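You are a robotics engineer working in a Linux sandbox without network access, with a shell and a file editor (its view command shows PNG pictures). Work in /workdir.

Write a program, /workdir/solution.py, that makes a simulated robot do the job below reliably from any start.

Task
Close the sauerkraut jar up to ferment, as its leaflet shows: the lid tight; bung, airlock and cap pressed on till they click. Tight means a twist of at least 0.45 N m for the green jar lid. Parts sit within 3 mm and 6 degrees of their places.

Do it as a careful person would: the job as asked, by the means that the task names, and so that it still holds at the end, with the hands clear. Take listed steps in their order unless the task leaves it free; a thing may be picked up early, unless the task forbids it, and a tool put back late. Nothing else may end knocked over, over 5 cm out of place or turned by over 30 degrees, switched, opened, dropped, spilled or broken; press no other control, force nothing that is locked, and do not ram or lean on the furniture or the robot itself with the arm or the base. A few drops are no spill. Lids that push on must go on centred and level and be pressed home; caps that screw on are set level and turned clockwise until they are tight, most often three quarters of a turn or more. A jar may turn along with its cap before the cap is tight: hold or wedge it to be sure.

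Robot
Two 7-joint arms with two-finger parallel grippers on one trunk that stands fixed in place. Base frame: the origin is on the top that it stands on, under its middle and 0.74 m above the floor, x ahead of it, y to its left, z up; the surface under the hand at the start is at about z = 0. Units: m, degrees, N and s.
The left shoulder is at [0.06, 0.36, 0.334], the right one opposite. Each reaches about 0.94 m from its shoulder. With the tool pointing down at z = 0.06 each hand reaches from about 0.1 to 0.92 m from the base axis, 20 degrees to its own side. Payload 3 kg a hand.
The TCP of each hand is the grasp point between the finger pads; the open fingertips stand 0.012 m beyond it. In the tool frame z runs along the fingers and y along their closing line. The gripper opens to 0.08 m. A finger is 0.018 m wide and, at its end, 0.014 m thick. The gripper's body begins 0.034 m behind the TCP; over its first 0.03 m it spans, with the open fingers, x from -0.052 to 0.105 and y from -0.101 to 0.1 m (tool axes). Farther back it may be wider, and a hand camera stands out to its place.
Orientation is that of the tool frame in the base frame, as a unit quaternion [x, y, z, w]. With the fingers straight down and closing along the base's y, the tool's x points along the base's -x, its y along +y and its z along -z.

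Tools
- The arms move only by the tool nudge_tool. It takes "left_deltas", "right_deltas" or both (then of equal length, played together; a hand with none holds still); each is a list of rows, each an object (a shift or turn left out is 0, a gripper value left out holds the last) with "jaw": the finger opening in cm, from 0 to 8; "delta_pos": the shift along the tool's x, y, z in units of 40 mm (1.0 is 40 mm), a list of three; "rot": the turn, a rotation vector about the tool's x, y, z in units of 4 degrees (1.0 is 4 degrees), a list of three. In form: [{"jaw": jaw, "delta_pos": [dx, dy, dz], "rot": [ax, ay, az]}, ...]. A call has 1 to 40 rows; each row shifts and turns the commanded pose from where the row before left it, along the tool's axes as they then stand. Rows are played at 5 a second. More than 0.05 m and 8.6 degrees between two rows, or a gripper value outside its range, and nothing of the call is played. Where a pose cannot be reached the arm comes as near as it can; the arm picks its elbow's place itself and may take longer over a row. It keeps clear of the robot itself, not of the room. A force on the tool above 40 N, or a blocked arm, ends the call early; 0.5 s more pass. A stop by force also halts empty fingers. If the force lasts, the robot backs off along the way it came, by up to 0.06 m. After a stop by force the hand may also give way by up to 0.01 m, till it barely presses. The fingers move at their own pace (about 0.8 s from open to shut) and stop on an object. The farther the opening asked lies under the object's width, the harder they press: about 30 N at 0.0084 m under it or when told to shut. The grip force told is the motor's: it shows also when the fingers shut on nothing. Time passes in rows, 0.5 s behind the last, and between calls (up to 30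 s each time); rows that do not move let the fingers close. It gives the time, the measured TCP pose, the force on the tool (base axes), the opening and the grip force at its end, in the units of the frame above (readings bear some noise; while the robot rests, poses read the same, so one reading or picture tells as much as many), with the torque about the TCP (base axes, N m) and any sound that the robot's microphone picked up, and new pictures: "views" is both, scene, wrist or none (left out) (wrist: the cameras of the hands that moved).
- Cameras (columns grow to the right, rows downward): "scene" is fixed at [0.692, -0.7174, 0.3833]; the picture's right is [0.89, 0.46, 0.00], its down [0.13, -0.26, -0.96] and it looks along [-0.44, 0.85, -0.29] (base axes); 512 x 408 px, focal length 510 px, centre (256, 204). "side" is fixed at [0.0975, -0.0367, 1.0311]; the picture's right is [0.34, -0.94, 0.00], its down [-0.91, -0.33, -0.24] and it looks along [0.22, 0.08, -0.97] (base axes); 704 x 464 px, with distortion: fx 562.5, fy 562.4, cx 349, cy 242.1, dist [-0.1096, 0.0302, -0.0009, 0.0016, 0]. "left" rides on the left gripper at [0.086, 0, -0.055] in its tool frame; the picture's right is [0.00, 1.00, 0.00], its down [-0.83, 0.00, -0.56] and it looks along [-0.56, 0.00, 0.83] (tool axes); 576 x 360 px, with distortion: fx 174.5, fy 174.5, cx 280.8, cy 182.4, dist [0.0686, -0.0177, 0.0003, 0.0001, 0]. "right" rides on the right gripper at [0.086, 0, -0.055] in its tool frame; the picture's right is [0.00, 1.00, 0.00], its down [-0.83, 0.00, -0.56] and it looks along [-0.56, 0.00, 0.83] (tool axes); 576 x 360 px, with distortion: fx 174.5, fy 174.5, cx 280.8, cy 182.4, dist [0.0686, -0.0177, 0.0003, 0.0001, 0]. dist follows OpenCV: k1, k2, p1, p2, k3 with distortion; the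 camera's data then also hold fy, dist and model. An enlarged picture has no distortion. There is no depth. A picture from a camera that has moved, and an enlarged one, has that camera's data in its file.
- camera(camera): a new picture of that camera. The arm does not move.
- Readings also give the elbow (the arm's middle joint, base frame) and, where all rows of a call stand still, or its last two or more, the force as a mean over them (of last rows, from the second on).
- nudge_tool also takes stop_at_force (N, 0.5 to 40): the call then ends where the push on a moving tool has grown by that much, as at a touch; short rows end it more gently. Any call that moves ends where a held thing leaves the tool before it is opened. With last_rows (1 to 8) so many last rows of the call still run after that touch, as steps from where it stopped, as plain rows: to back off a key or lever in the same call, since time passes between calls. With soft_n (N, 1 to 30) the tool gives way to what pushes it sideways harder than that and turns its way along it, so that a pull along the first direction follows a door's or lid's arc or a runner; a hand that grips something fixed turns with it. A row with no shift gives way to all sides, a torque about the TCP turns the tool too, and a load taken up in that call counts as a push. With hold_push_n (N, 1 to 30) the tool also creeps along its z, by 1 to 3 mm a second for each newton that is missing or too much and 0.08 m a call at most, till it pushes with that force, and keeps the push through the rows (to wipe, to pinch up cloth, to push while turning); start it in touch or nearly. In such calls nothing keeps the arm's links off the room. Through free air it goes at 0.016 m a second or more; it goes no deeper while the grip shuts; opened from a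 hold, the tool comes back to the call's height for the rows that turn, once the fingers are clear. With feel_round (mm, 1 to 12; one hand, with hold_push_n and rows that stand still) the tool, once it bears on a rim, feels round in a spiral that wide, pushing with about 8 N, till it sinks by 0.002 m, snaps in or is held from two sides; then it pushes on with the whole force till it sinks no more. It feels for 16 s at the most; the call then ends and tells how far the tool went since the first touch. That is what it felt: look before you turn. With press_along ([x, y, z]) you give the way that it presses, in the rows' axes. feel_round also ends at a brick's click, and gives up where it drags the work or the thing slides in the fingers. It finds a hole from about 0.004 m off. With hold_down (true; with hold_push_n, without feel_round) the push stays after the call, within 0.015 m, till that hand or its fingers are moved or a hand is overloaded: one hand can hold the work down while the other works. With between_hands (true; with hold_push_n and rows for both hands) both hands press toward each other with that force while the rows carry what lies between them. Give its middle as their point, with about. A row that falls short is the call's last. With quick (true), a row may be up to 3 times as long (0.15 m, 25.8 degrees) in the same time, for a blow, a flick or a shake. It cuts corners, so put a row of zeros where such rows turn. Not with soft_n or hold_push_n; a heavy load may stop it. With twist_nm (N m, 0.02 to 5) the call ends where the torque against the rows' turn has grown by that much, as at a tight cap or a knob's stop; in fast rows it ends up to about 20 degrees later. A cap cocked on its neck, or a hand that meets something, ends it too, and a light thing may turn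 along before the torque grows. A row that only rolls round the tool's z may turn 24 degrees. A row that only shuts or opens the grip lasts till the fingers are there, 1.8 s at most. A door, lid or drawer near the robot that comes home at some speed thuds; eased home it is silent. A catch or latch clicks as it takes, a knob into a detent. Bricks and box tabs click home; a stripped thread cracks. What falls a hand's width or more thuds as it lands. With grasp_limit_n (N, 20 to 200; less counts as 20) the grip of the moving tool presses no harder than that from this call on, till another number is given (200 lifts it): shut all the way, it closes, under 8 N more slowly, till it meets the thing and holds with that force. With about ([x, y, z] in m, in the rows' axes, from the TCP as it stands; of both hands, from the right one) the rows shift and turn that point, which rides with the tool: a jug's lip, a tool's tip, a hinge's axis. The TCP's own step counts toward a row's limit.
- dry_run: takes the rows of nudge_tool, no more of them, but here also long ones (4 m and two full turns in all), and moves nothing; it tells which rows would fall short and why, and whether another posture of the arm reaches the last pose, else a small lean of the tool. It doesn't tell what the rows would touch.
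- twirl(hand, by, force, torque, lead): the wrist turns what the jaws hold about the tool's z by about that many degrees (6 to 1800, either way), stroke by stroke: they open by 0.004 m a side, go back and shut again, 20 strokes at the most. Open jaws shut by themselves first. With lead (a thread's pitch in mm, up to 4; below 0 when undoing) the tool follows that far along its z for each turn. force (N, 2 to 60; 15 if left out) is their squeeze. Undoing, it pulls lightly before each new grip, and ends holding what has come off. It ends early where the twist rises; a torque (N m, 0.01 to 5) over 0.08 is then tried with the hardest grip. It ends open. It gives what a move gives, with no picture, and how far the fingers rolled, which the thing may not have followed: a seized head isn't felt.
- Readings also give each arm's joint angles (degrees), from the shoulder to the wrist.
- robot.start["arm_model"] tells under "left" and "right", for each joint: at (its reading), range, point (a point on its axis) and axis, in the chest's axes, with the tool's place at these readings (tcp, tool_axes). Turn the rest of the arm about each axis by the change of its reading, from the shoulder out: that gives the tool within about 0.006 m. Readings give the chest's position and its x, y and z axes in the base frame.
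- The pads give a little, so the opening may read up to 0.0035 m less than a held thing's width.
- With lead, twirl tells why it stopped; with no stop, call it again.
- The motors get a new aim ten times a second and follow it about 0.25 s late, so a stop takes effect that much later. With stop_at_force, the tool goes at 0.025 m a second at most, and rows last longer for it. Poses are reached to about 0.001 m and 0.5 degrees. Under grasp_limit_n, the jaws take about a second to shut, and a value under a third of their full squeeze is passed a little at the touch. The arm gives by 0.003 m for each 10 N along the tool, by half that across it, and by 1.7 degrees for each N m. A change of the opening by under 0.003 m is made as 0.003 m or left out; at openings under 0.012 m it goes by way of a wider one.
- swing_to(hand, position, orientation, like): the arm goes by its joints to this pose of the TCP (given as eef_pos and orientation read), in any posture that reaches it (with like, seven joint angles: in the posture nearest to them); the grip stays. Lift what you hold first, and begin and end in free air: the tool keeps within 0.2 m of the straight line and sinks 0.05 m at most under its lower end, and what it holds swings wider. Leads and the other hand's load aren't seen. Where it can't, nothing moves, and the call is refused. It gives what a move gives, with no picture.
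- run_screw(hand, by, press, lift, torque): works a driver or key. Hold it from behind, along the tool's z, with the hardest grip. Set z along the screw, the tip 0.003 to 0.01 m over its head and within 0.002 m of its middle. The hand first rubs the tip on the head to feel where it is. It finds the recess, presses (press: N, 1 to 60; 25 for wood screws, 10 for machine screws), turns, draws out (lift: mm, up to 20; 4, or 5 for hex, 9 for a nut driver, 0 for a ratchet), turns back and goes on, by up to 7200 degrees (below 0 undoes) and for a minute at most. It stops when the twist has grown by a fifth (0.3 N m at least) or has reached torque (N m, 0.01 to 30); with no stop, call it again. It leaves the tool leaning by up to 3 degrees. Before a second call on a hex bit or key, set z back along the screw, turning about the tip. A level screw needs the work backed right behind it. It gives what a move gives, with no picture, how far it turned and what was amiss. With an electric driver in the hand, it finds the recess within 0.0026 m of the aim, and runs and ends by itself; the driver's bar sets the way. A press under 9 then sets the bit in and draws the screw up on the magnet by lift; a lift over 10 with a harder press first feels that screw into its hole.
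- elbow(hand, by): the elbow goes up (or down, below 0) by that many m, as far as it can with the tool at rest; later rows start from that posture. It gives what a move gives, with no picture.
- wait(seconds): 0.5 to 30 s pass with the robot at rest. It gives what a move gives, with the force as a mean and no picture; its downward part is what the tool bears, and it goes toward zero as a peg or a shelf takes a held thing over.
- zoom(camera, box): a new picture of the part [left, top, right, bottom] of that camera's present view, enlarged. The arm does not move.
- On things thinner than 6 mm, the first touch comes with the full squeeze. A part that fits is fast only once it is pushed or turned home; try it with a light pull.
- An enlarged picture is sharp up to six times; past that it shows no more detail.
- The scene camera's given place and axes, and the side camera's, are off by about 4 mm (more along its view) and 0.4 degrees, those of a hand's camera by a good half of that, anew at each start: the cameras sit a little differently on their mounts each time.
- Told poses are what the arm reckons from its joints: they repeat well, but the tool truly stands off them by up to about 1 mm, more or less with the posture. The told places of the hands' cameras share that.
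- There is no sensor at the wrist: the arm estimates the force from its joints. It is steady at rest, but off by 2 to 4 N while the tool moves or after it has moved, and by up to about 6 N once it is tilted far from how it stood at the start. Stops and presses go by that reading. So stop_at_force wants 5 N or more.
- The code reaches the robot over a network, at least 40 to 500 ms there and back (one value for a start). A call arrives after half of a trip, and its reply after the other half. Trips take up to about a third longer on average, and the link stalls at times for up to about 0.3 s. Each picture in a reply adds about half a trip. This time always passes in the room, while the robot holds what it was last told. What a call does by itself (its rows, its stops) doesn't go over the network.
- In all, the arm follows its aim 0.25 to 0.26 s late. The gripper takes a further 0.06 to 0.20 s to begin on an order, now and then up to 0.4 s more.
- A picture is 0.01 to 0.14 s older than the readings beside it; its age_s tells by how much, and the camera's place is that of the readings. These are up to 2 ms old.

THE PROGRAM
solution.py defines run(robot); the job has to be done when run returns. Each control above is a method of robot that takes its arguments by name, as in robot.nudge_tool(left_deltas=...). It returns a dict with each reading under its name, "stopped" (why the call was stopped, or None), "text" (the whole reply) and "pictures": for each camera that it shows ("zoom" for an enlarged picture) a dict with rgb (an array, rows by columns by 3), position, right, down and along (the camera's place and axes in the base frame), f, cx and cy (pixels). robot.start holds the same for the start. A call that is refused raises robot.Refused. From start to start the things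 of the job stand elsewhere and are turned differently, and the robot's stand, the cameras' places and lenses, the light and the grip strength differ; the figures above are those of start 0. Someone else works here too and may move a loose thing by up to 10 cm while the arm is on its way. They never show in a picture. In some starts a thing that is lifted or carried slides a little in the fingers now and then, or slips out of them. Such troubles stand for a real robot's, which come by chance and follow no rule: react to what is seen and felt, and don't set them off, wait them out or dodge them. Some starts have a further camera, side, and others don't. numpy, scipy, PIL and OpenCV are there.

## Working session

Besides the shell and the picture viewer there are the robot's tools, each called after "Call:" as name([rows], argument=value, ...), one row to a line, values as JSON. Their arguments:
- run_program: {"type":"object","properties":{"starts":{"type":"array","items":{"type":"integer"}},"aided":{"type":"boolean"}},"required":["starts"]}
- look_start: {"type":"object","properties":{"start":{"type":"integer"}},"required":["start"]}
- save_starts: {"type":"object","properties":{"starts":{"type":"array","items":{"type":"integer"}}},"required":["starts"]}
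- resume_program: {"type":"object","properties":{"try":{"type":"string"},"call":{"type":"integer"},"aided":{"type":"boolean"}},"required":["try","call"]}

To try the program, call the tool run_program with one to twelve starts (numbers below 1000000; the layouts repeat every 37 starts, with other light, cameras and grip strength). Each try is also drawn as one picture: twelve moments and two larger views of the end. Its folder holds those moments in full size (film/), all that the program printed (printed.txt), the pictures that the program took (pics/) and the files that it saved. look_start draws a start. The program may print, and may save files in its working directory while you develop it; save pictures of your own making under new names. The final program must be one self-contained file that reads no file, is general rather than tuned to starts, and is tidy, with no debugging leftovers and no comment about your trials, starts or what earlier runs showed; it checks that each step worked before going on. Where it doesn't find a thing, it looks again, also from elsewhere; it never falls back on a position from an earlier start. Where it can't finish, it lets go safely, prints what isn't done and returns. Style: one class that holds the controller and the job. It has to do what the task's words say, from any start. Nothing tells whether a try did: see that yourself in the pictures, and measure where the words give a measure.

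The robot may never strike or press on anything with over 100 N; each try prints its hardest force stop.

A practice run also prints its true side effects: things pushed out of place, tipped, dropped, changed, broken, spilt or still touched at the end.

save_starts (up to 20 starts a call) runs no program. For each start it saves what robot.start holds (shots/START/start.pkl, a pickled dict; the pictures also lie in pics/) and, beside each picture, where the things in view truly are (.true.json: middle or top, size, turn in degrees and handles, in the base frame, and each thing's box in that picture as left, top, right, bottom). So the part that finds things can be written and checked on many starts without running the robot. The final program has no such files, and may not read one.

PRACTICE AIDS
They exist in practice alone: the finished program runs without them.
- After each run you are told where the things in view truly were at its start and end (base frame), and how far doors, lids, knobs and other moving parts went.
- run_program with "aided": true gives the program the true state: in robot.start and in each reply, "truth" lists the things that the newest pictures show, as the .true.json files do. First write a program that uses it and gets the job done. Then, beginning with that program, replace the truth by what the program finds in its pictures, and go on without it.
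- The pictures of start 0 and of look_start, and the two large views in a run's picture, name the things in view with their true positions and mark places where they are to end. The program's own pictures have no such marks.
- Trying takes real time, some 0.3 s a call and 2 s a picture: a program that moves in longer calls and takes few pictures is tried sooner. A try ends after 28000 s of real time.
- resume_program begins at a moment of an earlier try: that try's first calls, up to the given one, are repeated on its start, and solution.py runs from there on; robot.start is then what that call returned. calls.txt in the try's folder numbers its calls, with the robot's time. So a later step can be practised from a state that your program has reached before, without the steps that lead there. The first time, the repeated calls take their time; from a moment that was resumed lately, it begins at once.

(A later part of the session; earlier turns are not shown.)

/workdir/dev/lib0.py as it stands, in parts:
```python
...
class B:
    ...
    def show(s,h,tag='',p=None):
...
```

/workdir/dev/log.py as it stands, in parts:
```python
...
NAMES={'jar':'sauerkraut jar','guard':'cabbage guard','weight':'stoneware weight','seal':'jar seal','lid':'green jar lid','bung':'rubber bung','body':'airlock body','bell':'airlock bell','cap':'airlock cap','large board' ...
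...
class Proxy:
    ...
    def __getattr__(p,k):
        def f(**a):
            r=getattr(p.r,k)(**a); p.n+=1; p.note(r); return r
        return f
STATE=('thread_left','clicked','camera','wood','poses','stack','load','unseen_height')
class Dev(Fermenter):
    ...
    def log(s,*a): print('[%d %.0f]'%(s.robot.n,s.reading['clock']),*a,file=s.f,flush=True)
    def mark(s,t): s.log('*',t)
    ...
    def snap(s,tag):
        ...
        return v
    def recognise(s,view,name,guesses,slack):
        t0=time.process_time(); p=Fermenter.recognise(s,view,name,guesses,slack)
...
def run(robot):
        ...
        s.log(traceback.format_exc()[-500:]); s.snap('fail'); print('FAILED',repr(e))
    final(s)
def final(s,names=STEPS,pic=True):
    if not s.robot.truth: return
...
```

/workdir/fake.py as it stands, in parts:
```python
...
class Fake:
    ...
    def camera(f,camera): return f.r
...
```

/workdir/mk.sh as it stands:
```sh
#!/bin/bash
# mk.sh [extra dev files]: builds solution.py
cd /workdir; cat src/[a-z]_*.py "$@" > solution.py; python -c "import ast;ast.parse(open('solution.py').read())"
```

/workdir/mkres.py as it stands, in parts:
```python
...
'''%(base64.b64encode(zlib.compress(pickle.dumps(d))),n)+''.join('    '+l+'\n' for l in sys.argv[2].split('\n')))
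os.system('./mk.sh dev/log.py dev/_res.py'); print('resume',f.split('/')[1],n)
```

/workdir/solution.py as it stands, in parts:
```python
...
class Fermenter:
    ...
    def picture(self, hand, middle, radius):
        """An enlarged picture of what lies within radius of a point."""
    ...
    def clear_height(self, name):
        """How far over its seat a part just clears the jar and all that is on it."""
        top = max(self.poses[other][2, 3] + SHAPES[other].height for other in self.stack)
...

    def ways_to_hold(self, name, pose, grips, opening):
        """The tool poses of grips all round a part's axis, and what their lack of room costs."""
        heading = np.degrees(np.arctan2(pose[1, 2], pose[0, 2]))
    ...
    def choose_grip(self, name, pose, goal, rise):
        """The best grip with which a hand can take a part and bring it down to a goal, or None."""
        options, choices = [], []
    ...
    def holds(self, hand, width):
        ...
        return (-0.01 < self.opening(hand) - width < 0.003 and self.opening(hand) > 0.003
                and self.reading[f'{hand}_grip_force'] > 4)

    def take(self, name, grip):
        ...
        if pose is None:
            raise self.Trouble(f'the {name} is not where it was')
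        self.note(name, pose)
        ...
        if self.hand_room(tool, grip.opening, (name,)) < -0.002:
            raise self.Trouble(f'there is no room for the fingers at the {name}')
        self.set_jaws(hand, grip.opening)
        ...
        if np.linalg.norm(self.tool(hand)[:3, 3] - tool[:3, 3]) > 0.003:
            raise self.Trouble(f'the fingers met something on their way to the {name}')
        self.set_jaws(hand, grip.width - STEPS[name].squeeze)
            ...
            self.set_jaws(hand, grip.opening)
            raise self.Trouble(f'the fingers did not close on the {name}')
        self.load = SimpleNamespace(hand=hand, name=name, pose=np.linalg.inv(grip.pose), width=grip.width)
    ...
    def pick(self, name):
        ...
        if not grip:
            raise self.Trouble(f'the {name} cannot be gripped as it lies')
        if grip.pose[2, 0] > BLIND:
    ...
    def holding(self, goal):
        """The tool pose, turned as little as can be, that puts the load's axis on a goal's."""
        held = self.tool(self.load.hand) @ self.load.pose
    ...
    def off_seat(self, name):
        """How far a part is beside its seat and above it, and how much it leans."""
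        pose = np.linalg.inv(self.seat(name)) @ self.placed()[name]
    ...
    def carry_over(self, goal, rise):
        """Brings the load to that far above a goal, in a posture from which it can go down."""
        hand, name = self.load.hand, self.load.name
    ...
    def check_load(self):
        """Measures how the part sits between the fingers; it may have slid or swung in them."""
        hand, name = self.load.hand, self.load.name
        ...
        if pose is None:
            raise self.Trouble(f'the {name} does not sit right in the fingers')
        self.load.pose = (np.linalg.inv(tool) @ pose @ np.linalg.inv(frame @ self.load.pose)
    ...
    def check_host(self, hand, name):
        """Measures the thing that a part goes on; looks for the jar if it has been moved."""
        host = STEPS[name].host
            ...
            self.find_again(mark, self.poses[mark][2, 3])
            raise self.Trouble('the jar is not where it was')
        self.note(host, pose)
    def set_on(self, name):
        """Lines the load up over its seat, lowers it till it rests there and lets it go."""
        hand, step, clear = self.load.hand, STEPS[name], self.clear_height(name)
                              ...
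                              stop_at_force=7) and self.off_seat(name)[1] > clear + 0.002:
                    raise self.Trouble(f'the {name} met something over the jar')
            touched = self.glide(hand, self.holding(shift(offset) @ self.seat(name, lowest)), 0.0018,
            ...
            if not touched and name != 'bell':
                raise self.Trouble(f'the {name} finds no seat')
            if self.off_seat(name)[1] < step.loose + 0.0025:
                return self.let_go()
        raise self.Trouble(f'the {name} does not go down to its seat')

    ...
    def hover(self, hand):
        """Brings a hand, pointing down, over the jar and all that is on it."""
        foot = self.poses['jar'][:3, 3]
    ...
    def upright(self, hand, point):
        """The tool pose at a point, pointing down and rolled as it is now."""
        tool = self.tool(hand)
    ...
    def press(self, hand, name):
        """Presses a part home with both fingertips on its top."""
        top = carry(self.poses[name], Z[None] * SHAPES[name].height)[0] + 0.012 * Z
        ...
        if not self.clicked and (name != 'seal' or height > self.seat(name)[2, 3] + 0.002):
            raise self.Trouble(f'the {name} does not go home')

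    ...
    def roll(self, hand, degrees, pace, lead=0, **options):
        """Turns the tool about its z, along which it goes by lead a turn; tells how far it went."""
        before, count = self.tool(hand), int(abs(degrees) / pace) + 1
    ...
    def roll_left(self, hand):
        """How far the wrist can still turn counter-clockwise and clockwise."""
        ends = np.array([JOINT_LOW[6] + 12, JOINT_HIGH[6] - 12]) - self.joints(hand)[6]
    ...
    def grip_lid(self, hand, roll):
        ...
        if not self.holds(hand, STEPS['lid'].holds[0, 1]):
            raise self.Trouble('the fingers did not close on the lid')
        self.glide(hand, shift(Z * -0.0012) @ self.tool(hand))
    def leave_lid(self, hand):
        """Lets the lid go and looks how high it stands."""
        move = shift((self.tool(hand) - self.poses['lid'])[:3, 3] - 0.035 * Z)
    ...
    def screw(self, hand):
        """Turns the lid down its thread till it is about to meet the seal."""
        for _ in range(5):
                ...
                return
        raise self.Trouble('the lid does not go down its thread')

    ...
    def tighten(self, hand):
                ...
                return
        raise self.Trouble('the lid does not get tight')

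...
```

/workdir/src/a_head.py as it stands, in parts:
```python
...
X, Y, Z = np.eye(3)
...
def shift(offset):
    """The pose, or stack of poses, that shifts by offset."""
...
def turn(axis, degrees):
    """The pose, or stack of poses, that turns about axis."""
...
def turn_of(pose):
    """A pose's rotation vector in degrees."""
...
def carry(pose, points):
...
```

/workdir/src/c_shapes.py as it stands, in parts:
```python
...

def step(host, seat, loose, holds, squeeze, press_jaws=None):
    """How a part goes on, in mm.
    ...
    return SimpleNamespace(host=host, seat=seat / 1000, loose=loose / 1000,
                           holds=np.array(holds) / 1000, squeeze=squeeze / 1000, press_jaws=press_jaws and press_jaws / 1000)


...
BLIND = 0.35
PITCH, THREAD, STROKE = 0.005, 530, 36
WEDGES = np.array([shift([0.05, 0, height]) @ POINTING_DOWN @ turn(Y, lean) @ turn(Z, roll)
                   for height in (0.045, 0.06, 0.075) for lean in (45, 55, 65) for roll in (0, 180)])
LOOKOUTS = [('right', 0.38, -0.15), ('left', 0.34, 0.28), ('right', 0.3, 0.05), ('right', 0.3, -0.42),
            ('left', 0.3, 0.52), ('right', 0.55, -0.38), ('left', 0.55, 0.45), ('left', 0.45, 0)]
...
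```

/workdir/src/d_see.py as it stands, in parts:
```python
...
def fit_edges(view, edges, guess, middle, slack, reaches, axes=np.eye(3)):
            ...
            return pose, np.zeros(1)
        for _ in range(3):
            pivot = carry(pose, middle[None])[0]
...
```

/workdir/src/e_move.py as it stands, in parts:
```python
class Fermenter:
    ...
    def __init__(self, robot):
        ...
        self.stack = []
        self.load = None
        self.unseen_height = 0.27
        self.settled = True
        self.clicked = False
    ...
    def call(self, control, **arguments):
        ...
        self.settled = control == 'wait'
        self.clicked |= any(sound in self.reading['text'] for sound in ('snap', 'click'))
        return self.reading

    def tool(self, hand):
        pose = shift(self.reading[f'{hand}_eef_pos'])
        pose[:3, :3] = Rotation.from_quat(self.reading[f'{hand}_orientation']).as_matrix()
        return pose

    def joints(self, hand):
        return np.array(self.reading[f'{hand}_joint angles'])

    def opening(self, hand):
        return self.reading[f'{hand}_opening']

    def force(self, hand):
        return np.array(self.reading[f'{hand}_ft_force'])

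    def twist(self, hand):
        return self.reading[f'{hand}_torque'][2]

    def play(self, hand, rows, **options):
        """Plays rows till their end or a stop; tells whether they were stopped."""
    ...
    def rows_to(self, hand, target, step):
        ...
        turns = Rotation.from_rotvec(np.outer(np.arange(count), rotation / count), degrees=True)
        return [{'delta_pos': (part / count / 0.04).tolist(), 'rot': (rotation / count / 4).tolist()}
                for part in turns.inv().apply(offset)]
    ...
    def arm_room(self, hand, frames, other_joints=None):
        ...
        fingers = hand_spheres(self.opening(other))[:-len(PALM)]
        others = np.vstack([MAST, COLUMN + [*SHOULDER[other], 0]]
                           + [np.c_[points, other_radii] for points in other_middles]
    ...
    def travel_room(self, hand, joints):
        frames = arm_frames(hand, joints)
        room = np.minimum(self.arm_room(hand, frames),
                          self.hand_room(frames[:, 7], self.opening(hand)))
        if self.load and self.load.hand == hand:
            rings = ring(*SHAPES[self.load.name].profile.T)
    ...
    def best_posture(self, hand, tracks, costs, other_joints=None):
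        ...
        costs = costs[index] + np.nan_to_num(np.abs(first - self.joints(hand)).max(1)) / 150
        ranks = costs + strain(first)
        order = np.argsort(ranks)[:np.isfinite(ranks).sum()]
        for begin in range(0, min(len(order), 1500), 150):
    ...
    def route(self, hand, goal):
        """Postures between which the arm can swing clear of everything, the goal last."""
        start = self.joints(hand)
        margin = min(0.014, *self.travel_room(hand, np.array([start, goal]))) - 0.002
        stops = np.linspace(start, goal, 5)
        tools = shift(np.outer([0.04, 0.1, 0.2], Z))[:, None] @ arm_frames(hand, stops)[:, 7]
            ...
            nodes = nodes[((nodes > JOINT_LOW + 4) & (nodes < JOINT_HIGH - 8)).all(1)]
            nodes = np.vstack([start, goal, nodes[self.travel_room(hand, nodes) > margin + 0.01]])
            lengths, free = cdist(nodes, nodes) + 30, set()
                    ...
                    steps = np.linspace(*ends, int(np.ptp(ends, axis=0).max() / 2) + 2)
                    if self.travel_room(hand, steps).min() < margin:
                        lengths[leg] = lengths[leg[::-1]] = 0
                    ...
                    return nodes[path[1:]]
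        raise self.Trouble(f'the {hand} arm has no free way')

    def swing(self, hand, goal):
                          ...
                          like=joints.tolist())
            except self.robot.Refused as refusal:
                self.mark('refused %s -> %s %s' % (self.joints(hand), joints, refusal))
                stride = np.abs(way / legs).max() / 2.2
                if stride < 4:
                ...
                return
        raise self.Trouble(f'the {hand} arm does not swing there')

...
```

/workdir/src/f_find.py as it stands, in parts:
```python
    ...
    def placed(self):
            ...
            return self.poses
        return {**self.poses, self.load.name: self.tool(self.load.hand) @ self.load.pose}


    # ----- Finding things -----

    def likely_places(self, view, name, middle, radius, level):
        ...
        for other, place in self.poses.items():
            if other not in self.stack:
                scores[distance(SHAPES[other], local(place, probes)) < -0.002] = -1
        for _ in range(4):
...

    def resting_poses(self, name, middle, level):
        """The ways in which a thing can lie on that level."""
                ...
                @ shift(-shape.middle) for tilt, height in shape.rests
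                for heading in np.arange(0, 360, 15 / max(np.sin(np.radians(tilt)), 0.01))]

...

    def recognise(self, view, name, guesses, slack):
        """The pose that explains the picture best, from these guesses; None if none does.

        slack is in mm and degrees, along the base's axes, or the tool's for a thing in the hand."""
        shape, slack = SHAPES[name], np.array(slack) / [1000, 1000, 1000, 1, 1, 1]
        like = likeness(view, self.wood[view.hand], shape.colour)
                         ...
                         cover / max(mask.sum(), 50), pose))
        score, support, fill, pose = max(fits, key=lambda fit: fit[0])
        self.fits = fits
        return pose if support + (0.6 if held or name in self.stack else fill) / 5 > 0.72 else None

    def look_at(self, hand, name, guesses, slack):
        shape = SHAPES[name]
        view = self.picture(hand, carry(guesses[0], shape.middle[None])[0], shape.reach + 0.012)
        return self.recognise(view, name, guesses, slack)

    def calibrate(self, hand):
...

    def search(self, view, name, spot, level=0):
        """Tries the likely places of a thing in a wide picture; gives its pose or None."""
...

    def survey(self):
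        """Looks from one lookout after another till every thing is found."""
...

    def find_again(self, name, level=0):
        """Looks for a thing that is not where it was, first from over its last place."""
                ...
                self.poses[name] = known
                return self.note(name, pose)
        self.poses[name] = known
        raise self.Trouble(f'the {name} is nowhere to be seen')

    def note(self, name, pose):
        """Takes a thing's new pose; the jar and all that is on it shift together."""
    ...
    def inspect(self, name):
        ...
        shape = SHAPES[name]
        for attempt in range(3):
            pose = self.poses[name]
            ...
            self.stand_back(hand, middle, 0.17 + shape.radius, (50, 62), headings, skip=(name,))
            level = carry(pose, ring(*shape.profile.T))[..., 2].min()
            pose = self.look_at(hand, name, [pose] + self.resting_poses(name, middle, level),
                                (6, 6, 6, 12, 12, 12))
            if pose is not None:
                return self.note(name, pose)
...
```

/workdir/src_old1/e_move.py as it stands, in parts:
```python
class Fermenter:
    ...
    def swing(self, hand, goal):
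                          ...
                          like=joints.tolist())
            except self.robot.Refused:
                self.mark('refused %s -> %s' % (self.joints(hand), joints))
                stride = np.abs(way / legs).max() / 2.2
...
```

```bash
cd /workdir; cp -r src src_old2; python - <<'E'
import re
def sub(f,a,b):
    s=open(f).read(); assert s.count(a)==1,(f,a,s.count(a)); open(f,'w').write(s.replace(a,b))
f='src/c_shapes.py'
sub(f,'''                           holds=np.array(holds) / 1000, squeeze=squeeze / 1000, press_jaws=press_jaws and press_jaws / 1000)''',
'''                           holds=np.array(holds) / 1000, squeeze=squeeze / 1000,
                           press_jaws=press_jaws and press_jaws / 1000)''')
sub(f,'''PITCH, THREAD, STROKE = 0.005, 530, 36
WEDGES = np.array([shift([0.05, 0, height]) @ POINTING_DOWN @ turn(Y, lean) @ turn(Z, roll)
                   for height in (0.045, 0.06, 0.075) for lean in (45, 55, 65) for roll in (0, 180)])
''','''PITCH, THREAD, TIGHT = 0.005, 530, 0.45
''')
f='src/e_move.py'
sub(f,'''        self.load = None
        self.unseen''','''        self.load = None
        self.shunned = {hand: [] for hand in HANDS}
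        self.unseen''')
sub(f,'''        self.clicked |= any(sound in self.reading['text'] for sound in ('snap', 'click'))
        return self.reading
''','''        self.clicked |= any(sound in self.reading['text'] for sound in ('snap', 'click'))
        if self.load and not self.holds(self.load.hand, self.load.width):
            self.lose_load()
        return self.reading

    def holds(self, hand, width):
        """Whether the fingers press on something of about this width."""
        return (-0.01 < self.opening(hand) - width < 0.003 and self.opening(hand) > 0.003
                and self.reading[f'{hand}_grip_force'] > 3)

    def lose_load(self):
        """Notes that the load has fallen: onto its seat if it hung over it, else onto the table."""
        name, pose = self.load.name, self.placed()[self.load.name]
        if self.off_seat(name)[0] < 0.01:
            self.poses[name] = self.seat(name, STEPS[name].loose)
            self.stack.append(name)
        else:
            self.poses[name] = shift(Z * (BOARD / 2 - underside(name, pose))) @ pose
        self.load = None
        raise self.Trouble(f'the {name} has slipped out of the fingers')
''')
sub(f,'''COLUMN + [*SHOULDER[other], 0]]''','''COLUMN + [*SHOULDER[other], 0.02]]''')
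sub(f,'''        ranks = costs + strain(first)
''','''        costs += sum(3 * (np.abs(first - joints).max(1) < 25) for joints in self.shunned[hand])
        ranks = costs + strain(first)
''')
sub(f,'''        room = np.minimum(self.arm_room(hand, frames),
                          self.hand_room(frames[:, 7], self.opening(hand)))
''','''        room = np.min([self.arm_room(hand, frames), frames[:, 7, 2, 3] - 0.06,
                       self.hand_room(frames[:, 7], self.opening(hand))], 0)
''')
sub(f,'''        start = self.joints(hand)
        margin = min(0.014, *self.travel_room(hand, np.array([start, goal]))) - 0.002
''','''        def spare(postures):
            margins = at_ends + 0.0002 * cdist(postures, [start, goal])
            return self.travel_room(hand, postures) - np.minimum(margins.min(1), 0.012)

        start = self.joints(hand)
        at_ends = self.travel_room(hand, np.array([start, goal])) - 0.003
''')
sub(f,'''nodes[self.travel_room(hand, nodes) > margin + 0.01]''','''nodes[spare(nodes) > 0.01]''')
sub(f,'''                    if self.travel_room(hand, steps).min() < margin:''','''                    if spare(steps).min() < 0:''')
sub(f,'''        raise self.Trouble(f'the {hand} arm has no free way')''','''        self.shunned[hand].append(goal)
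        raise self.Trouble(f'the {hand} arm has no free way')''')
sub(f,'''            except self.robot.Refused as refusal:
                self.mark('refused %s -> %s %s' % (self.joints(hand), joints, refusal))
''','''            except self.robot.Refused:
''')
sub(f,'''        raise self.Trouble(f'the {hand} arm does not swing there')''','''        self.shunned[hand].append(goal)
        raise self.Trouble(f'the {hand} arm does not swing there')''')
f='src/c_shapes.py'
sub(f,'''def step(host''','''def underside(name, pose):
    """The height of a round thing's lowest point."""
    return carry(pose, ring(*SHAPES[name].profile.T))[..., 2].min()


def step(host''')
f='src/f_find.py'
sub(f,'''        self.fits = fits
''','''        self.fits = fits
''')
sub(f,'''            level = carry(pose, ring(*shape.profile.T))[..., 2].min()
            pose = self.look_at(hand, name, [pose] + self.resting_poses(name, middle, level),
                                (6, 6, 6, 12, 12, 12))
''','''            guesses = [pose] + self.resting_poses(name, middle, underside(name, pose))
            pose = self.look_at(hand, name, guesses, (6, 6, 6, 12, 12, 12))
''')
s=open(f).read()
a=s.index('    def search(self'); b=s.index('    def survey(self')
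s=s[:a]+'''    def search_areas(self, name, spot):
        """Where a thing may be in a wide picture of a spot: middles, radii and levels."""
        if name == 'stand':
            return [(pose[:3, 3], 0.075, BOARD) for other, pose in self.poses.items()
                    if other == 'small board']
        if name in self.stack:
            return [(spot, 0.3, self.poses[name][2, 3])]
        areas = [(spot, 0.42 if name == 'leaflet' else 0.3, 0)]
        if 'lid' in self.stack:
            areas.append((self.poses['lid'][:3, 3], 0.05, self.poses['lid'][2, 3] + 0.022))
        return areas

    def search(self, view, name, spot):
        """Tries the likely places of a thing in a wide picture; gives its pose or None."""
        loose = name in STEPS and name not in self.stack
        slack = (8, 8, 5, 10, 10, 10) if loose else (20, 20, 1, 0.2, 0.2, 5)
        for middle, radius, level in self.search_areas(name, spot):
            for place in self.likely_places(view, name, middle, radius, level):
                lying = loose and self.resting_poses(name, place[:3, 3], level + BOARD / 2)
                pose = self.look_at(view.hand, name, lying or [place], slack)
                if pose is not None:
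                    return pose
        return None

'''+s[b:]
a=s.index('    def find_again(self'); b=s.index('    def note(self')
s=s[:a]+'''    def find_again(self, name):
        """Looks for a thing that is not where it was, first from over its last place."""
        last = self.poses[name][:3, 3] * [1, 1, 0]
        spots = sorted((np.array([*spot, 0]) for _, *spot in LOOKOUTS),
                       key=lambda spot: np.linalg.norm(spot - last))
        for spot in [last] + spots:
            hand = self.load.hand if self.load else self.nearest_hands(spot)[0]
            try:
                pose = self.search(self.overview(hand, spot), name, spot)
            except self.Trouble:
                continue
            if pose is not None:
                return self.note(name, pose)
        raise self.Trouble(f'the {name} is nowhere to be seen')

'''+s[b:]
s=s.replace("            if other not in self.stack:\n                scores","            if other != name and other not in self.stack:\n                scores")
s=s.replace("self.load.pose}\n\n\n    # -----","self.load.pose}\n\n    # -----")
open(f,'w').write(s)
E
cat > src/g_job.py <<'E'

    # ----- Taking a part -----

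    def seat(self, name, above=0):
        step = STEPS[name]
        return self.poses[step.host] @ shift(Z * (step.seat + above))

    def off_seat(self, name):
        """How far a part is beside its seat and above it, and how much it leans."""
        pose = np.linalg.inv(self.seat(name)) @ self.placed()[name]
        return np.hypot(*pose[:2, 3]), pose[2, 3], angle_between(pose[:3, 2], Z)

    def stack_top(self):
        return max(self.poses[name][2, 3] + SHAPES[name].height for name in self.stack)

    def clear_height(self, name):
        """How far over its seat a part just clears the jar and all that is on it."""
        return self.stack_top() + 0.004 - self.seat(name)[2, 3]

    def ways_to_hold(self, name, pose, grips, opening):
        """The tool poses of grips all round a part's axis, and what their lack of room costs."""
        heading = np.degrees(np.arctan2(pose[1, 2], pose[0, 2]))
        frame = shift(pose[:3, 3]) @ turn(Z, heading) @ turn(Y, angle_between(pose[:3, 2], Z))
        tools = frame @ SPINS @ grips[:, None]
        spheres = hand_spheres(opening)
        room = (tools[..., 2, :3] @ spheres[:, :3].T + tools[..., 2, 3:] - spheres[:, 3]).min(-1)
        free = (room > 0) & (tools[..., 2, 2] < 0.1)
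        room[~free] = -1
        room[free] = self.hand_room(tools[free], opening, (name,))
        return tools, np.where(room > 0.0003, 0.002 / (np.abs(room) + 0.001), np.inf)

    def grip_options(self, name, pose, goal):
        """For each hold, tilt and hand, the grip that has most room at a pose and at a goal."""
        reach = {hand: 12 * np.linalg.norm(pose[:3, 3] - SHOULDER[hand]) for hand in HANDS}
        for hold in STEPS[name].holds:
            grips, tilts, costs = grips_on(name, *hold)
            width = hold[1]
            puts, put_costs = self.ways_to_hold(name, goal, grips, width + 0.005)
            for play, extra in ((0.012, 0), (0.005, 0.7)):
                opening = min(width + play, 0.08)
                takes, take_costs = self.ways_to_hold(name, pose, grips, opening)
                totals = costs + extra + take_costs.min(1) + put_costs.min(1) / 3
                for tilt in np.unique(tilts[np.isfinite(totals)]):
                    best = np.where(tilts == tilt, totals, np.inf).argmin()
                    for hand in HANDS:
                        yield SimpleNamespace(
                            hand=hand, width=width, opening=opening, rank=totals[best] + reach[hand],
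                            cost=costs[best] + extra + reach[hand], takes=takes[best], puts=puts[best],
                            take_costs=take_costs[best], put_costs=put_costs[best] / 3)

    def choose_grip(self, name, pose, goal, rise):
        """The best grip with which a hand can take a part and bring it down to a goal, or None."""
        choices = []
        for grip in sorted(self.grip_options(name, pose, goal), key=lambda option: option.rank):
            if len(choices) == 8 or any(choice.cost < grip.rank + 2 for choice in choices):
                break
            try:
                taking, spin, grip.joints = self.best_posture(
                    grip.hand, shift([Z * 0.07, Z * 0]) @ grip.takes[:, None], grip.take_costs, PARKED)
                putting, _, _ = self.best_posture(
                    grip.hand, shift([Z * rise, Z * 0]) @ grip.puts[:, None], grip.put_costs, PARKED)
            except self.Trouble:
                continue
            grip.cost += taking + putting
            grip.pose = np.linalg.inv(pose) @ grip.takes[spin]
            choices.append(grip)
        return min(choices, key=lambda choice: choice.cost, default=None)

    def seating_grip(self, name, pose):
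        loose = STEPS[name].loose
        return self.choose_grip(name, pose, self.seat(name, loose),
                                self.clear_height(name) + 0.025 - loose)

    def take(self, name, grip):
        """Looks at a part once more from over it, grips it and lifts it."""
        hand = grip.hand
        self.park(OTHER[hand])
        self.swing(hand, grip.joints)
        pose = self.look_at(hand, name, [self.poses[name]], (3, 3, 2, 3, 3, 3))
        if pose is None:
            raise self.Trouble(f'the {name} is not where it was')
        self.note(name, pose)
        tool = pose @ grip.pose
        if self.hand_room(tool, grip.opening, (name,)) < -0.002:
            raise self.Trouble(f'there is no room for the fingers at the {name}')
        self.set_jaws(hand, grip.opening)
        for height in (0.035, 0):
            if self.glide(hand, shift(Z * height) @ tool, 0.004, stop_at_force=7):
                break
        if np.linalg.norm(self.tool(hand)[:3, 3] - tool[:3, 3]) > 0.003:
            raise self.Trouble(f'the fingers met something on their way to the {name}')
        self.set_jaws(hand, grip.width - STEPS[name].squeeze)
        if not self.holds(hand, grip.width):
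            self.set_jaws(hand, grip.opening)
            raise self.Trouble(f'the fingers did not close on the {name}')
        self.hand = hand
        self.load = SimpleNamespace(hand=hand, name=name, pose=np.linalg.inv(grip.pose),
                                    width=grip.width)
        del self.poses[name]
        self.lift(hand, 0.07)

    def free_rests(self, name, near):
        """The ways in which a part can lie on the most open spot of the table near a point."""
        x, y = grid(np.arange(0.3, 0.5, 0.02), np.arange(-0.46, 0.47, 0.02))
        spots = np.c_[x, y, 0 * x + BOARD / 2]
        room = np.min([distance(SHAPES[other], local(pose, spots))
                       for other, pose in self.poses.items() if other != name], 0)
        spot = spots[(np.minimum(room, 0.11) - np.linalg.norm(spots - near, axis=1) / 8).argmax()]
        return [pose for pose in self.resting_poses(name, spot, 0, 45) if pose[2, 2] > -0.9]

    def lay_anew(self, name):
        """Lays a part elsewhere, so that it can be gripped the way that its seat needs."""
        plans = []
        for rest in self.free_rests(name, self.poses[name][:3, 3]):
            first = self.choose_grip(name, self.poses[name], shift(Z * 0.003) @ rest, 0.06)
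            second = first and self.seating_grip(name, rest)
            if second:
                plans.append((first.cost + second.cost, first, rest))
        if not plans:
            raise self.Trouble(f'the {name} cannot be gripped as it lies')
        _, grip, rest = min(plans, key=lambda plan: plan[0])
        self.take(name, grip)
        self.put_down(rest)

    def pick(self, name):
        for _ in range(3):
            self.inspect(name)
            grip = self.seating_grip(name, self.poses[name])
            if grip:
                if grip.pose[2, 0] > BLIND:
                    self.hover(grip.hand)
                    self.check_host(grip.hand, name)
                return self.take(name, grip)
            self.lay_anew(name)
        raise self.Trouble(f'the {name} does not stay as it is laid')

    # ----- Putting it on -----

    def holding(self, goal):
        """The tool pose, turned as little as can be, that puts the load's axis on a goal's."""
        tool = self.tool(self.load.hand)
        held = tool @ self.load.pose
        return shift(goal[:3, 3]) @ swivel(held[:3, 2], goal[:3, 2]) @ shift(-held[:3, 3]) @ tool

    def carry_over(self, goal, rise):
        """Brings the load to that far above a goal, in a posture from which it can go down."""
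        hand, name = self.load.hand, self.load.name
        tools, costs = self.ways_to_hold(name, shift(Z * 0.004) @ goal,
                                         np.linalg.inv(self.load.pose)[None], self.load.width + 0.005)
        tracks = shift([Z * (rise - 0.004), Z * -0.004]) @ tools[0, :, None]
        self.swing(hand, self.best_posture(hand, tracks, costs[0])[2])

    def check_load(self):
        """Measures how the part sits between the fingers; it may have slid or swung in them."""
        hand, name = self.load.hand, self.load.name
        tool = self.tool(hand)
        squash = self.opening(hand) / self.load.width if name == 'bung' else 1
        frame = tool @ np.diag([1, squash, 1, 1])
        drop, swing = grid(np.arange(0, 0.018, 0.0035), (0, -12, 12))
        slides = shift(np.outer(drop, -tool[2, :3] * [1, 0, 1])) @ turn(Y, swing)
        pose = self.look_at(hand, name, frame @ slides @ self.load.pose, (3, 1, 3, 2, 8, 2))
        if pose is None:
            raise self.Trouble(f'the {name} does not sit right in the fingers')
        self.load.pose = (np.linalg.inv(tool) @ pose @ np.linalg.inv(frame @ self.load.pose)
                          @ tool @ self.load.pose)

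    def check_host(self, hand, name):
        """Measures the thing that a part goes on; looks for the jar if it has been moved."""
        host = STEPS[name].host
        lean = 2 if host == 'body' else 0.3
        pose = self.look_at(hand, host, [self.poses[host]], (5, 5, 1.5, lean, lean, lean))
        if pose is None:
            self.shunned[hand].append(self.joints(hand))
            self.find_again([other for other in self.stack if SHAPES[other].radius > 0.03][-1])
            raise self.Trouble('the jar is not where it was')
        self.note(host, pose)

    def set_on(self, name):
        """Lines the load up over its seat, lowers it till it rests there and lets it go."""
        hand, step, clear = self.load.hand, STEPS[name], self.clear_height(name)
        self.carry_over(self.seat(name, step.loose), clear + 0.025 - step.loose)
        self.check_load()
        if np.linalg.inv(self.load.pose)[2, 0] < BLIND + 0.1:
            self.check_host(hand, name)
        lowest = step.loose if name == 'bell' else -0.004
        for offset in [0 * X, 0 * X, *ring(0.0016, 0, 5)[0]]:
            for _ in range(2):
                if self.glide(hand, self.holding(shift(offset) @ self.seat(name, clear)), 0.004,
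                              stop_at_force=7) and self.off_seat(name)[1] > clear + 0.002:
                    raise self.Trouble(f'the {name} met something over the jar')
            touched = self.glide(hand, self.holding(shift(offset) @ self.seat(name, lowest)), 0.0018,
                                 stop_at_force=6)
            if not touched and name != 'bell':
                raise self.Trouble(f'the {name} finds no seat')
            if self.off_seat(name)[1] < step.loose + 0.0025:
                self.stack.append(name)
                return self.let_go()
        raise self.Trouble(f'the {name} does not go down to its seat')

    def put_down(self, rest):
        """Lays the load on the table."""
        self.carry_over(rest, 0.06)
        self.glide(self.load.hand, self.holding(shift(Z * 0.02) @ rest), 0.004, stop_at_force=7)
        self.glide(self.load.hand, self.holding(shift(Z * -0.002) @ rest), 0.002, stop_at_force=6)
        self.let_go()

    def let_go(self):
        hand, name = self.load.hand, self.load.name
        self.poses[name], width = self.placed()[name], self.load.width
        self.load = None
        self.set_jaws(hand, width + 0.007)
        self.lift(hand, 0.06)
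        self.set_jaws(hand, 0.08)

    # ----- Pressing it home -----

    def upright(self, hand, point):
        """The tool pose at a point, pointing down and rolled as it is now."""
        tool = self.tool(hand)
        return shift(point) @ swivel(tool[:3, 2], -Z) @ shift(-tool[:3, 3]) @ tool

    def hover(self, hand):
        """Brings a hand, pointing down, over the jar and all that is on it."""
        top = np.array([*self.poses['jar'][:2, 3], self.stack_top()])
        tracks = shift([top + Z * 0.055, top]) @ (SPINS @ POINTING_DOWN)[:, None]
        tool, above = self.tool(hand), tracks[0, 0, :3, 3]
        if tool[2, 2] < -0.99 and np.linalg.norm(tool[:3, 3] - above) < 0.05:
            self.glide(hand, self.upright(hand, above))
        else:
            self.park(OTHER[hand])
            self.swing(hand, self.best_posture(hand, tracks, np.zeros(len(tracks)))[2])

    def seen_on_seat(self, hand, name):
        """Measures a part on the jar and its host, if need be from several sides."""
        self.hover(hand)
        roll = 60 * np.sign(self.roll_left(hand).sum())
        for _ in range(3):
            self.check_host(hand, name)
            guesses = [self.seat(name, above) for above in (0, STEPS[name].loose)]
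            pose = self.look_at(hand, name, guesses + [self.poses[name]], (3, 3, 3, 4, 4, 4))
            if pose is not None:
                self.poses[name] = pose
                return True
            self.roll(hand, roll, 15)
        return False

    def sits_well(self, hand, name):
        """Whether a part that has been set on is where it has to be, or can be pressed there."""
        if not self.seen_on_seat(hand, name):
            return False
        beside, above, lean = self.off_seat(name)
        if STEPS[name].press_jaws:
            return beside < 0.004 and lean < 15 and above < STEPS[name].loose + 0.004
        return beside < 0.0025 and lean < 6 and above < (0.01 if name == 'lid' else 0.003)

    def press(self, hand, name):
        """Presses a part home with both fingertips on its top."""
        top = carry(self.poses[name], Z[None] * SHAPES[name].height)[0] + 0.012 * Z
        self.set_jaws(hand, STEPS[name].press_jaws)
        self.glide(hand, self.upright(hand, top + 0.004 * Z), 0.008, stop_at_force=8)
        self.glide(hand, self.upright(hand, top - 0.003 * Z), 0.001)
        self.bear_on(hand, -Z, 25 if name == 'seal' else 34)
        foot = self.tool(hand)[2, 3] - 0.012 - SHAPES[name].height
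        self.glide(hand, shift(Z * 0.012) @ self.tool(hand), 0.003)
        self.lift(hand, 0.04)
        self.set_jaws(hand, 0.08)
        if not self.clicked and (name != 'seal' or foot > self.seat(name)[2, 3] + 0.002):
            raise self.Trouble(f'the {name} does not go home')

    # ----- The lid -----

    def roll(self, hand, degrees, pace, lead=0, **options):
        """Turns the tool about its z, along which it goes by lead a turn; tells how far it went."""
        halfway, count = self.tool(hand) @ turn(Z, degrees / 2), int(abs(degrees) / pace) + 1
        row = {'rot': [0, 0, degrees / count / 4], 'delta_pos': [0, 0, lead * degrees / count / 14.4]}
        self.play(hand, [row] * count, **options)
        return turn_of(np.linalg.inv(halfway) @ self.tool(hand))[2] + degrees / 2

    def roll_left(self, hand):
        """How far the wrist can still turn counter-clockwise and clockwise."""
        ends = np.array([JOINT_LOW[6] + 12, JOINT_HIGH[6] - 12]) - self.joints(hand)[6]
        return np.sort(ends * JOINT_SIGN[hand][6])

    def grip_lid(self, hand, stroke):
        """Takes the lid by its knob, with the wrist turned back for a stroke of so many degrees."""
        back, ahead = self.roll_left(hand)
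        self.roll(hand, max(back, (back + ahead - stroke) / 2), 20)
        knob = self.poses['lid'][:3, 3] + 0.0355 * Z
        self.glide(hand, self.upright(hand, knob + 0.02 * Z))
        self.glide(hand, self.upright(hand, knob), 0.004, stop_at_force=7)
        self.set_jaws(hand, 0)
        if not self.holds(hand, STEPS['lid'].holds[0, 1]):
            raise self.Trouble('the fingers did not close on the lid')
        self.glide(hand, shift(Z * -0.0012) @ self.tool(hand))

    def leave_lid(self, hand):
        """Lets the lid go and looks how high it stands."""
        self.poses['lid'][2, 3] = self.tool(hand)[2, 3] - 0.035
        self.note('lid', shift(self.tool(hand)[:3, 3] - 0.035 * Z))
        self.set_jaws(hand, 0.08)
        self.lift(hand, 0.05)
        if not self.seen_on_seat(hand, 'lid'):
            raise self.Trouble('the lid is not on the jar')
        return self.off_seat('lid')[1]

    def screw(self, hand):
        """Turns the lid down its thread till it is about to meet the seal."""
        for _ in range(5):
            if self.thread_left < 10:
                return
            self.grip_lid(hand, min(self.thread_left, 270))
            stroke = min(self.roll_left(hand)[1], self.thread_left, 270)
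            went = self.roll(hand, stroke, 8, PITCH, twist_nm=0.6)
            self.thread_left -= went
            height = self.leave_lid(hand)
            if height < 0.001 and went < stroke - 10:
                self.thread_left = 0
            self.thread_left = max(self.thread_left, (height - 0.002) / PITCH * 360)
        raise self.Trouble('the lid does not go down its thread')

    def twist_tight(self, hand, push):
        """Turns the held lid on in small steps; tells whether the twist is surely enough.

        The push keeps the jar from turning along on the table. Single readings of the twist
        are rough, so the fewer there are, the more their mean has to pass what is needed."""
        twists = []
        while self.roll_left(hand)[1] > 3 and len(twists) < 16:
            self.bear_on(hand, -Z, push)
            self.roll(hand, 0.8 if twists else 2, 2, PITCH)
            twists.append(self.twist(hand))
            if np.mean(twists[-3:]) < TIGHT / 2:
                twists = []
            if any(np.mean(twists[-count:]) > TIGHT + 0.3 / np.sqrt(count)
                   for count in range(4, len(twists) + 1)):
                return True
        return False

    def tighten(self, hand):
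        for push in (27, 29, 31):
            self.grip_lid(hand, 120)
            tight = self.twist_tight(hand, push)
            self.roll(hand, -1, 2)
            self.glide(hand, shift(Z * self.force(hand)[2] * 0.00025) @ self.tool(hand), 0.003)
            if self.leave_lid(hand) < 0.002 and tight:
                return
        raise self.Trouble('the lid does not get tight')

    # ----- The job -----

    def add(self, name):
        """Does what is still to do for a part, whether it is loose, in the hand or on its seat."""
        if name not in self.stack:
            if not self.load:
                self.pick(name)
            self.clicked, self.thread_left = False, THREAD
            self.set_on(name)
        if not self.sits_well(self.hand, name) and not self.clicked and self.thread_left >= THREAD:
            self.stack.remove(name)
            raise self.Trouble(f'the {name} does not sit right')
        if name == 'lid':
            self.screw(self.hand)
            self.tighten(self.hand)
        elif STEPS[name].press_jaws:
            self.press(self.hand, name)
        self.poses[name] = shift([*self.poses[name][:2, 3], self.seat(name)[2, 3]])

    def back_off(self):
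        """After a mishap: lets go of all but the load, and lifts the hands clear."""
        for hand in HANDS:
            empty = not self.load or self.load.hand != hand
            self.shunned[hand].append(self.joints(hand))
            if empty and self.reading[f'{hand}_grip_force'] > 3:
                self.set_jaws(hand, self.opening(hand) + 0.008)
            if self.travel_room(hand, self.joints(hand)[None])[0] < 0.015:
                self.lift(hand, 0.07)
            if empty and self.opening(hand) < 0.075:
                self.set_jaws(hand, 0.08)

    def persist(self, tries, action, *arguments):
        """Tries an action several times; gives None once it has worked, else what went wrong."""
        self.shunned, mishap = {hand: [] for hand in HANDS}, None
        for _ in range(tries):
            try:
                if mishap:
                    self.back_off()
                return action(*arguments)
            except (self.Trouble, self.robot.Refused, ValueError, cv2.error) as trouble:
                mishap = trouble
        return mishap

    def withdraw(self):
        """Lays down what is still held and takes both hands away."""
        if self.load:
            held = self.placed()[self.load.name]
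            rests = self.free_rests(self.load.name, held[:3, 3])
            self.put_down(min(rests, key=lambda rest: angle_between(rest[:3, 2], held[:3, 2])))
        for hand in HANDS:
            self.park(hand)

    def run(self):
        to_do = list(STEPS)
        mishap = self.persist(2, self.survey)
        while to_do and not mishap:
            mishap = self.persist(8, self.add, to_do[0])
            to_do = to_do[not mishap:]
        if mishap:
            print(f'Not done: {", ".join(to_do)}; {mishap}.')
            self.persist(2, self.back_off)
        if self.persist(4, self.withdraw):
            print('The hands could not be taken away.')


def run(robot):
    Fermenter(robot).run()
E
python - <<'E'
def sub(f,a,b):
    s=open(f).read(); assert s.count(a)==1,(f,a,s.count(a)); open(f,'w').write(s.replace(a,b))
f='/workdir/src/f_find.py'
sub(f,"def resting_poses(self, name, middle, level):","def resting_poses(self, name, middle, level, spacing=15):")
sub(f,"np.arange(0, 360, 15 / max(","np.arange(0, 360, spacing / max(")
sub(f,"                return self.note(name, pose)\n            self.find_again(name)","                return self.note(name, pose)\n            self.shunned[hand].append(self.joints(hand))\n            self.find_again(name)")
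sub(f,"        for attempt in range(3):","        for _ in range(3):")
f='/workdir/src/e_move.py'
sub(f,"        self.load = None\n        self.shunned","        self.load = None\n        self.hand = None\n        self.shunned")
E
tail -c 200 src/f_find.py
```

```text
:
                return self.note(name, pose)
            self.shunned[hand].append(self.joints(hand))
            self.find_again(name)
        raise self.Trouble(f'the {name} cannot be made out')
```

```bash
cd /workdir; python - <<'E'
def sub(f,a,b):
    s=open(f).read(); assert s.count(a)==1,(f,a,s.count(a)); open(f,'w').write(s.replace(a,b))
f='src/g_job.py'
sub(f,"            self.roll(hand, -1, 2)\n","")
f='src/f_find.py'
sub(f,'''    def recognise(self, view, name, guesses, slack):
        """The pose that explains the picture best, from these guesses; None if none does.

        slack is in mm and degrees, along the base's axes, or the tool's for a thing in the hand."""
''','''    def best_fit(self, view, name, guesses, slack):
        """The pose that explains the picture best, with how well its edges and its colour show.

        slack is in mm and degrees, along the base's axes, or the tool's for a thing in the hand."""
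''')
sub(f,'''        score, support, fill, pose = max(fits, key=lambda fit: fit[0])
        self.fits = fits
        return pose if support + (0.6 if held or name in self.stack else fill) / 5 > 0.72 else None

    def look_at(self, hand, name, guesses, slack):
        shape = SHAPES[name]
        view = self.picture(hand, carry(guesses[0], shape.middle[None])[0], shape.reach + 0.012)
        return self.recognise(view, name, guesses, slack)
''','''        _, support, fill, pose = max(fits, key=lambda fit: fit[0])
        return pose, support, 0.6 if held or name in self.stack else fill

    def look_at(self, hand, name, guesses, slack):
        """A thing's pose from an enlarged picture of it; None if it is not near these guesses."""
        shape = SHAPES[name]
        view = self.picture(hand, carry(guesses[0], shape.middle[None])[0], shape.reach + 0.012)
        pose, support, fill = self.best_fit(view, name, guesses, slack)
        return pose if support + fill / 5 > 0.72 else None
''')
f='dev/log.py'
s=open(f).read()
a=s.index('    def recognise'); b=s.index('def run(robot)')
s=s[:a]+'''    def best_fit(s,view,name,guesses,slack):
        t0=time.process_time(); r=p,sup,fill=Fermenter.best_fit(s,view,name,guesses,slack); ok=sup+fill/5>0.72
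        by=sys._getframe(2).f_code.co_name
        view.d.update(name=name,guesses=guesses,slack=slack,result=p if ok else None,by=by); pickle.dump(view.d,open('v%03d.pkl'%view.n,'wb'))
        c=carry(p,SHAPES[name].middle[None])[0]; t=s.robot.truth.get(NAMES.get(name))
        if SHAPES[name].table is None: c=p[:3,3]; t=t and dict(t,centre=[*t['centre'][:2],0])
        s.log('v%d'%view.n,by,name,'OK' if ok else 'NO','sup %.2f fill %.2f'%(sup,fill),'at',c*1000,'tilt %.1f'%angle_between(p[:3,2],Z),*(('err',(c-t['centre'])*1000,t['tilt']) if t else ()),'%.1fs'%(time.process_time()-t0))
        return r
    def take(s,name,grip):
        s.snap('take_'+name); s.log('take',name,grip.hand,'tcp',grip.pose[:3,3]*1000,'tilt %d'%round(np.degrees(np.arctan2(-grip.pose[2,0],-grip.pose[2,2]))),'open',grip.opening,grip.joints)
        Fermenter.take(s,name,grip); s.log('held',s.opening(grip.hand),s.reading[grip.hand+'_grip_force'])
    def check_load(s):
        old=s.load.pose; Fermenter.check_load(s); m=SHAPES[s.load.name].middle[None]
        s.log('  in hand moved',(carry(s.load.pose,m)-carry(old,m))[0]*1000,turn_of(swivel(old[:3,2],s.load.pose[:3,2])))
    def let_go(s):
        s.log('* let go',np.array(s.off_seat(s.load.name))*[1000,1000,1]); Fermenter.let_go(s)
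    def seen_on_seat(s,hand,name):
        r=Fermenter.seen_on_seat(s,hand,name); s.log('* off seat',name,r,np.array(s.off_seat(name))*[1000,1000,1]); return r
    def bear_on(s,hand,way,n):
        Fermenter.bear_on(s,hand,way,n)
        if sys._getframe(1).f_code.co_name=='press': k=s.stack[-1]; s.log('* press',s.force(hand),'%.1f'%(1000*(s.tool(hand)[2,3]-0.012-SHAPES[k].height-s.seat(k)[2,3])))
    def twist(s,hand):
        t=Fermenter.twist(s,hand); s.tw.append('%d/%d'%(round(t*100),s.force(hand)[2])); return t
    def yaws(s):
        if not s.robot.truth: return ''
        s.robot.camera(camera='scene'); T=s.robot.truth; return 'jar %d rel %d'%(T[NAMES['jar']]['yaw'],(T[NAMES['jar']]['yaw']-T[NAMES['lid']]['yaw'])%360)
    def grip_lid(s,hand,stroke):
        s.log('* grip lid',round(s.thread_left),s.yaws()); Fermenter.grip_lid(s,hand,stroke)
    def twist_tight(s,hand,push):
        s.tw=[]; r=Fermenter.twist_tight(s,hand,push); s.log('* TWIST',r,len(s.tw),' '.join(s.tw[-22:]),'z %.1f'%(s.tool(hand)[2,3]*1000),s.yaws()); return r
    def lay_anew(s,name):
        s.log('* LAY ANEW',name); Fermenter.lay_anew(s,name)
    def add(s,name):
        s.snap('add_'+name); s.log('=== add',name)
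        try: Fermenter.add(s,name)
        except Exception as e:
            s.log('* TROUBLE',repr(e)[:200],'' if isinstance(e,s.Trouble) else traceback.format_exc()[-600:]); s.troubles.append(str(e)[:60]); raise
        final(s,[k for k in ('guard','weight',name) if k in s.stack],False)
'''+s[b:]
s=s.replace("s.nv=0;","s.nv=0; s.troubles=[];").replace("STATE=('thread_left',","STATE=('hand','thread_left',")
s=s.replace("    final(s)\ndef final","    final(s); print(s.troubles)\ndef final")
s=s.replace("        def f(**a):\n            r=getattr(p.r,k)(**a); p.n+=1; p.note(r); return r","        def f(**a):\n            try: r=getattr(p.r,k)(**a)\n            except p.Refused as e: p.s.log('   refused',k,a.get('hand'),np.array(a.get('like',0)),str(e)[:130]); raise\n            p.n+=1; p.note(r); return r")
open(f,'w').write(s)
E
./mk.sh dev/log.py; python -m pyflakes solution.py 2>&1 | head; cat vis.py | head -30; cat ov.py | head -30
```

```text
python3.13: No module named pyflakes
import glob,pickle,sys,time,os
exec(''.join(open('/workdir/src/'+f).read() for f in sorted(os.listdir('/workdir/src'))))
sys.path.insert(0,'/workdir')
from mont import mont
np.set_printoptions(precision=2,suppress=True,linewidth=170)
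NAMES={'jar':'sauerkraut jar','guard':'cabbage guard','weight':'stoneware weight','seal':'jar seal','lid':'green jar lid','bung':'rubber bung','body':'airlock body','bell':'airlock bell','cap':'airlock cap','large board':'jar parts board','small board':'airlock board','leaflet':'fermenting jar leaflet'}
class Off(Fermenter):
    def __init__(s):
        Fermenter.__init__(s,SimpleNamespace(start={'pictures':{}})); s.unseen_height=0
    def tool(s,h): return s.d['tool']
    def opening(s,h): return s.d['opening']
    def joints(s,h): return s.d['joints'][h]
    def open(s,f):
        s.d=pickle.load(open(f,'rb')); return s.view(s.d['hand'],s.d)
def draw(view,pts,sup=None,im=None,z=1):
    im=cv2.resize(np.uint8(view.rgb[:,:,::-1]),None,fx=z,fy=z,interpolation=cv2.INTER_CUBIC) if im is None else im
    for i,p in enumerate(project(view,pts)[0]):
        c=(255,0,255) if sup is None or len(sup)!=len(pts) else ((0,255,0) if sup[i]>0.5 else (255,0,0))
        cv2.circle(im,tuple(np.int32(np.clip((p+0.5)*z-0.5,-9999,9999)*16)),16,c,-1,cv2.LINE_AA,4)
    return im
def truth_poses(d,name):
    t=d['truth'].get(NAMES[name]); sh=SHAPES[name]; c=np.array(t['centre'])
    heads=[0] if t['tilt'] in(0,180) else np.arange(0,360,15 if t['tilt']>45 else 45)
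    return [shift(c)@turn(Z,a)@turn(Y,t['tilt'])@shift(-Z*sh.height/2) for a in heads]
def best_fit(o,v,name,guesses,slack=(.003,)*3+(5,5,5),reaches=(14,7,3)):
    sh=SHAPES[name]; mid=Z*sh.height/2
    R=[fit_edges(v,lambda p:o.edges(v,name,p),g,mid,np.array(slack),reaches) for g in guesses]
    return max(R,key=lambda r:(r[1]-0.4).sum())
def finger_mount(run,hand):
    f=glob.glob(run+'/v%s_fingers.pkl'%('00' if hand=='right' else '13'))[0]
# ov.py RUN:v[,v..] ... : overlays the recorded (or best) fit
from vis import *
ims=[];L=[]
for a in sys.argv[1:]:
    run,vs=a.split(':')
    for n in vs.split(','):
        o=Off(); f=glob.glob('runs/%s/v%03d.pkl'%(run.replace('_','_start'),int(n)))[0]; d=pickle.load(open(f,'rb')); o.__dict__.update(d['state']); v=o.open(f)
        if 'name' in d:
            o.recognise(v,d['name'],d['guesses'],d['slack']); b=max(o.fits,key=lambda f:f[0]); P,T=o.edges(v,d['name'],b[3])
            off,cl=nearest_edges(v,P,T,2)[2:] if len(P) else (np.zeros(0),)*2
            ims.append(draw(v,P,np.minimum(cl*2,1)*np.exp(-(off/2)**2))); L.append('%s %s %s %s sc%.2f s%.2f f%.2f'%(run,n,d['by'],d['name'],*b[:3]))
        else: ims.append(draw(v,np.zeros((0,3)))); L.append(run+' '+n)
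mont(ims,'m.png',3 if len(ims)>4 else 2,576,358,L)
```

```bash
cd /workdir; python - <<'E'
s=open('ov.py').read()
s=s.replace("o.recognise(v,d['name'],d['guesses'],d['slack']); b=max(o.fits,key=lambda f:f[0]); P,T=o.edges(v,d['name'],b[3])","b=o.best_fit(v,d['name'],d['guesses'],d['slack']); P,T=o.edges(v,d['name'],b[0])").replace("sc%.2f s%.2f f%.2f'%(run,n,d['by'],d['name'],*b[:3])","s%.2f f%.2f'%(run,n,d['by'],d['name'],*b[1:])")
open('ov.py','w').write(s)
E
python ov.py 027_0:53 && echo ok
```

```text
ok
```

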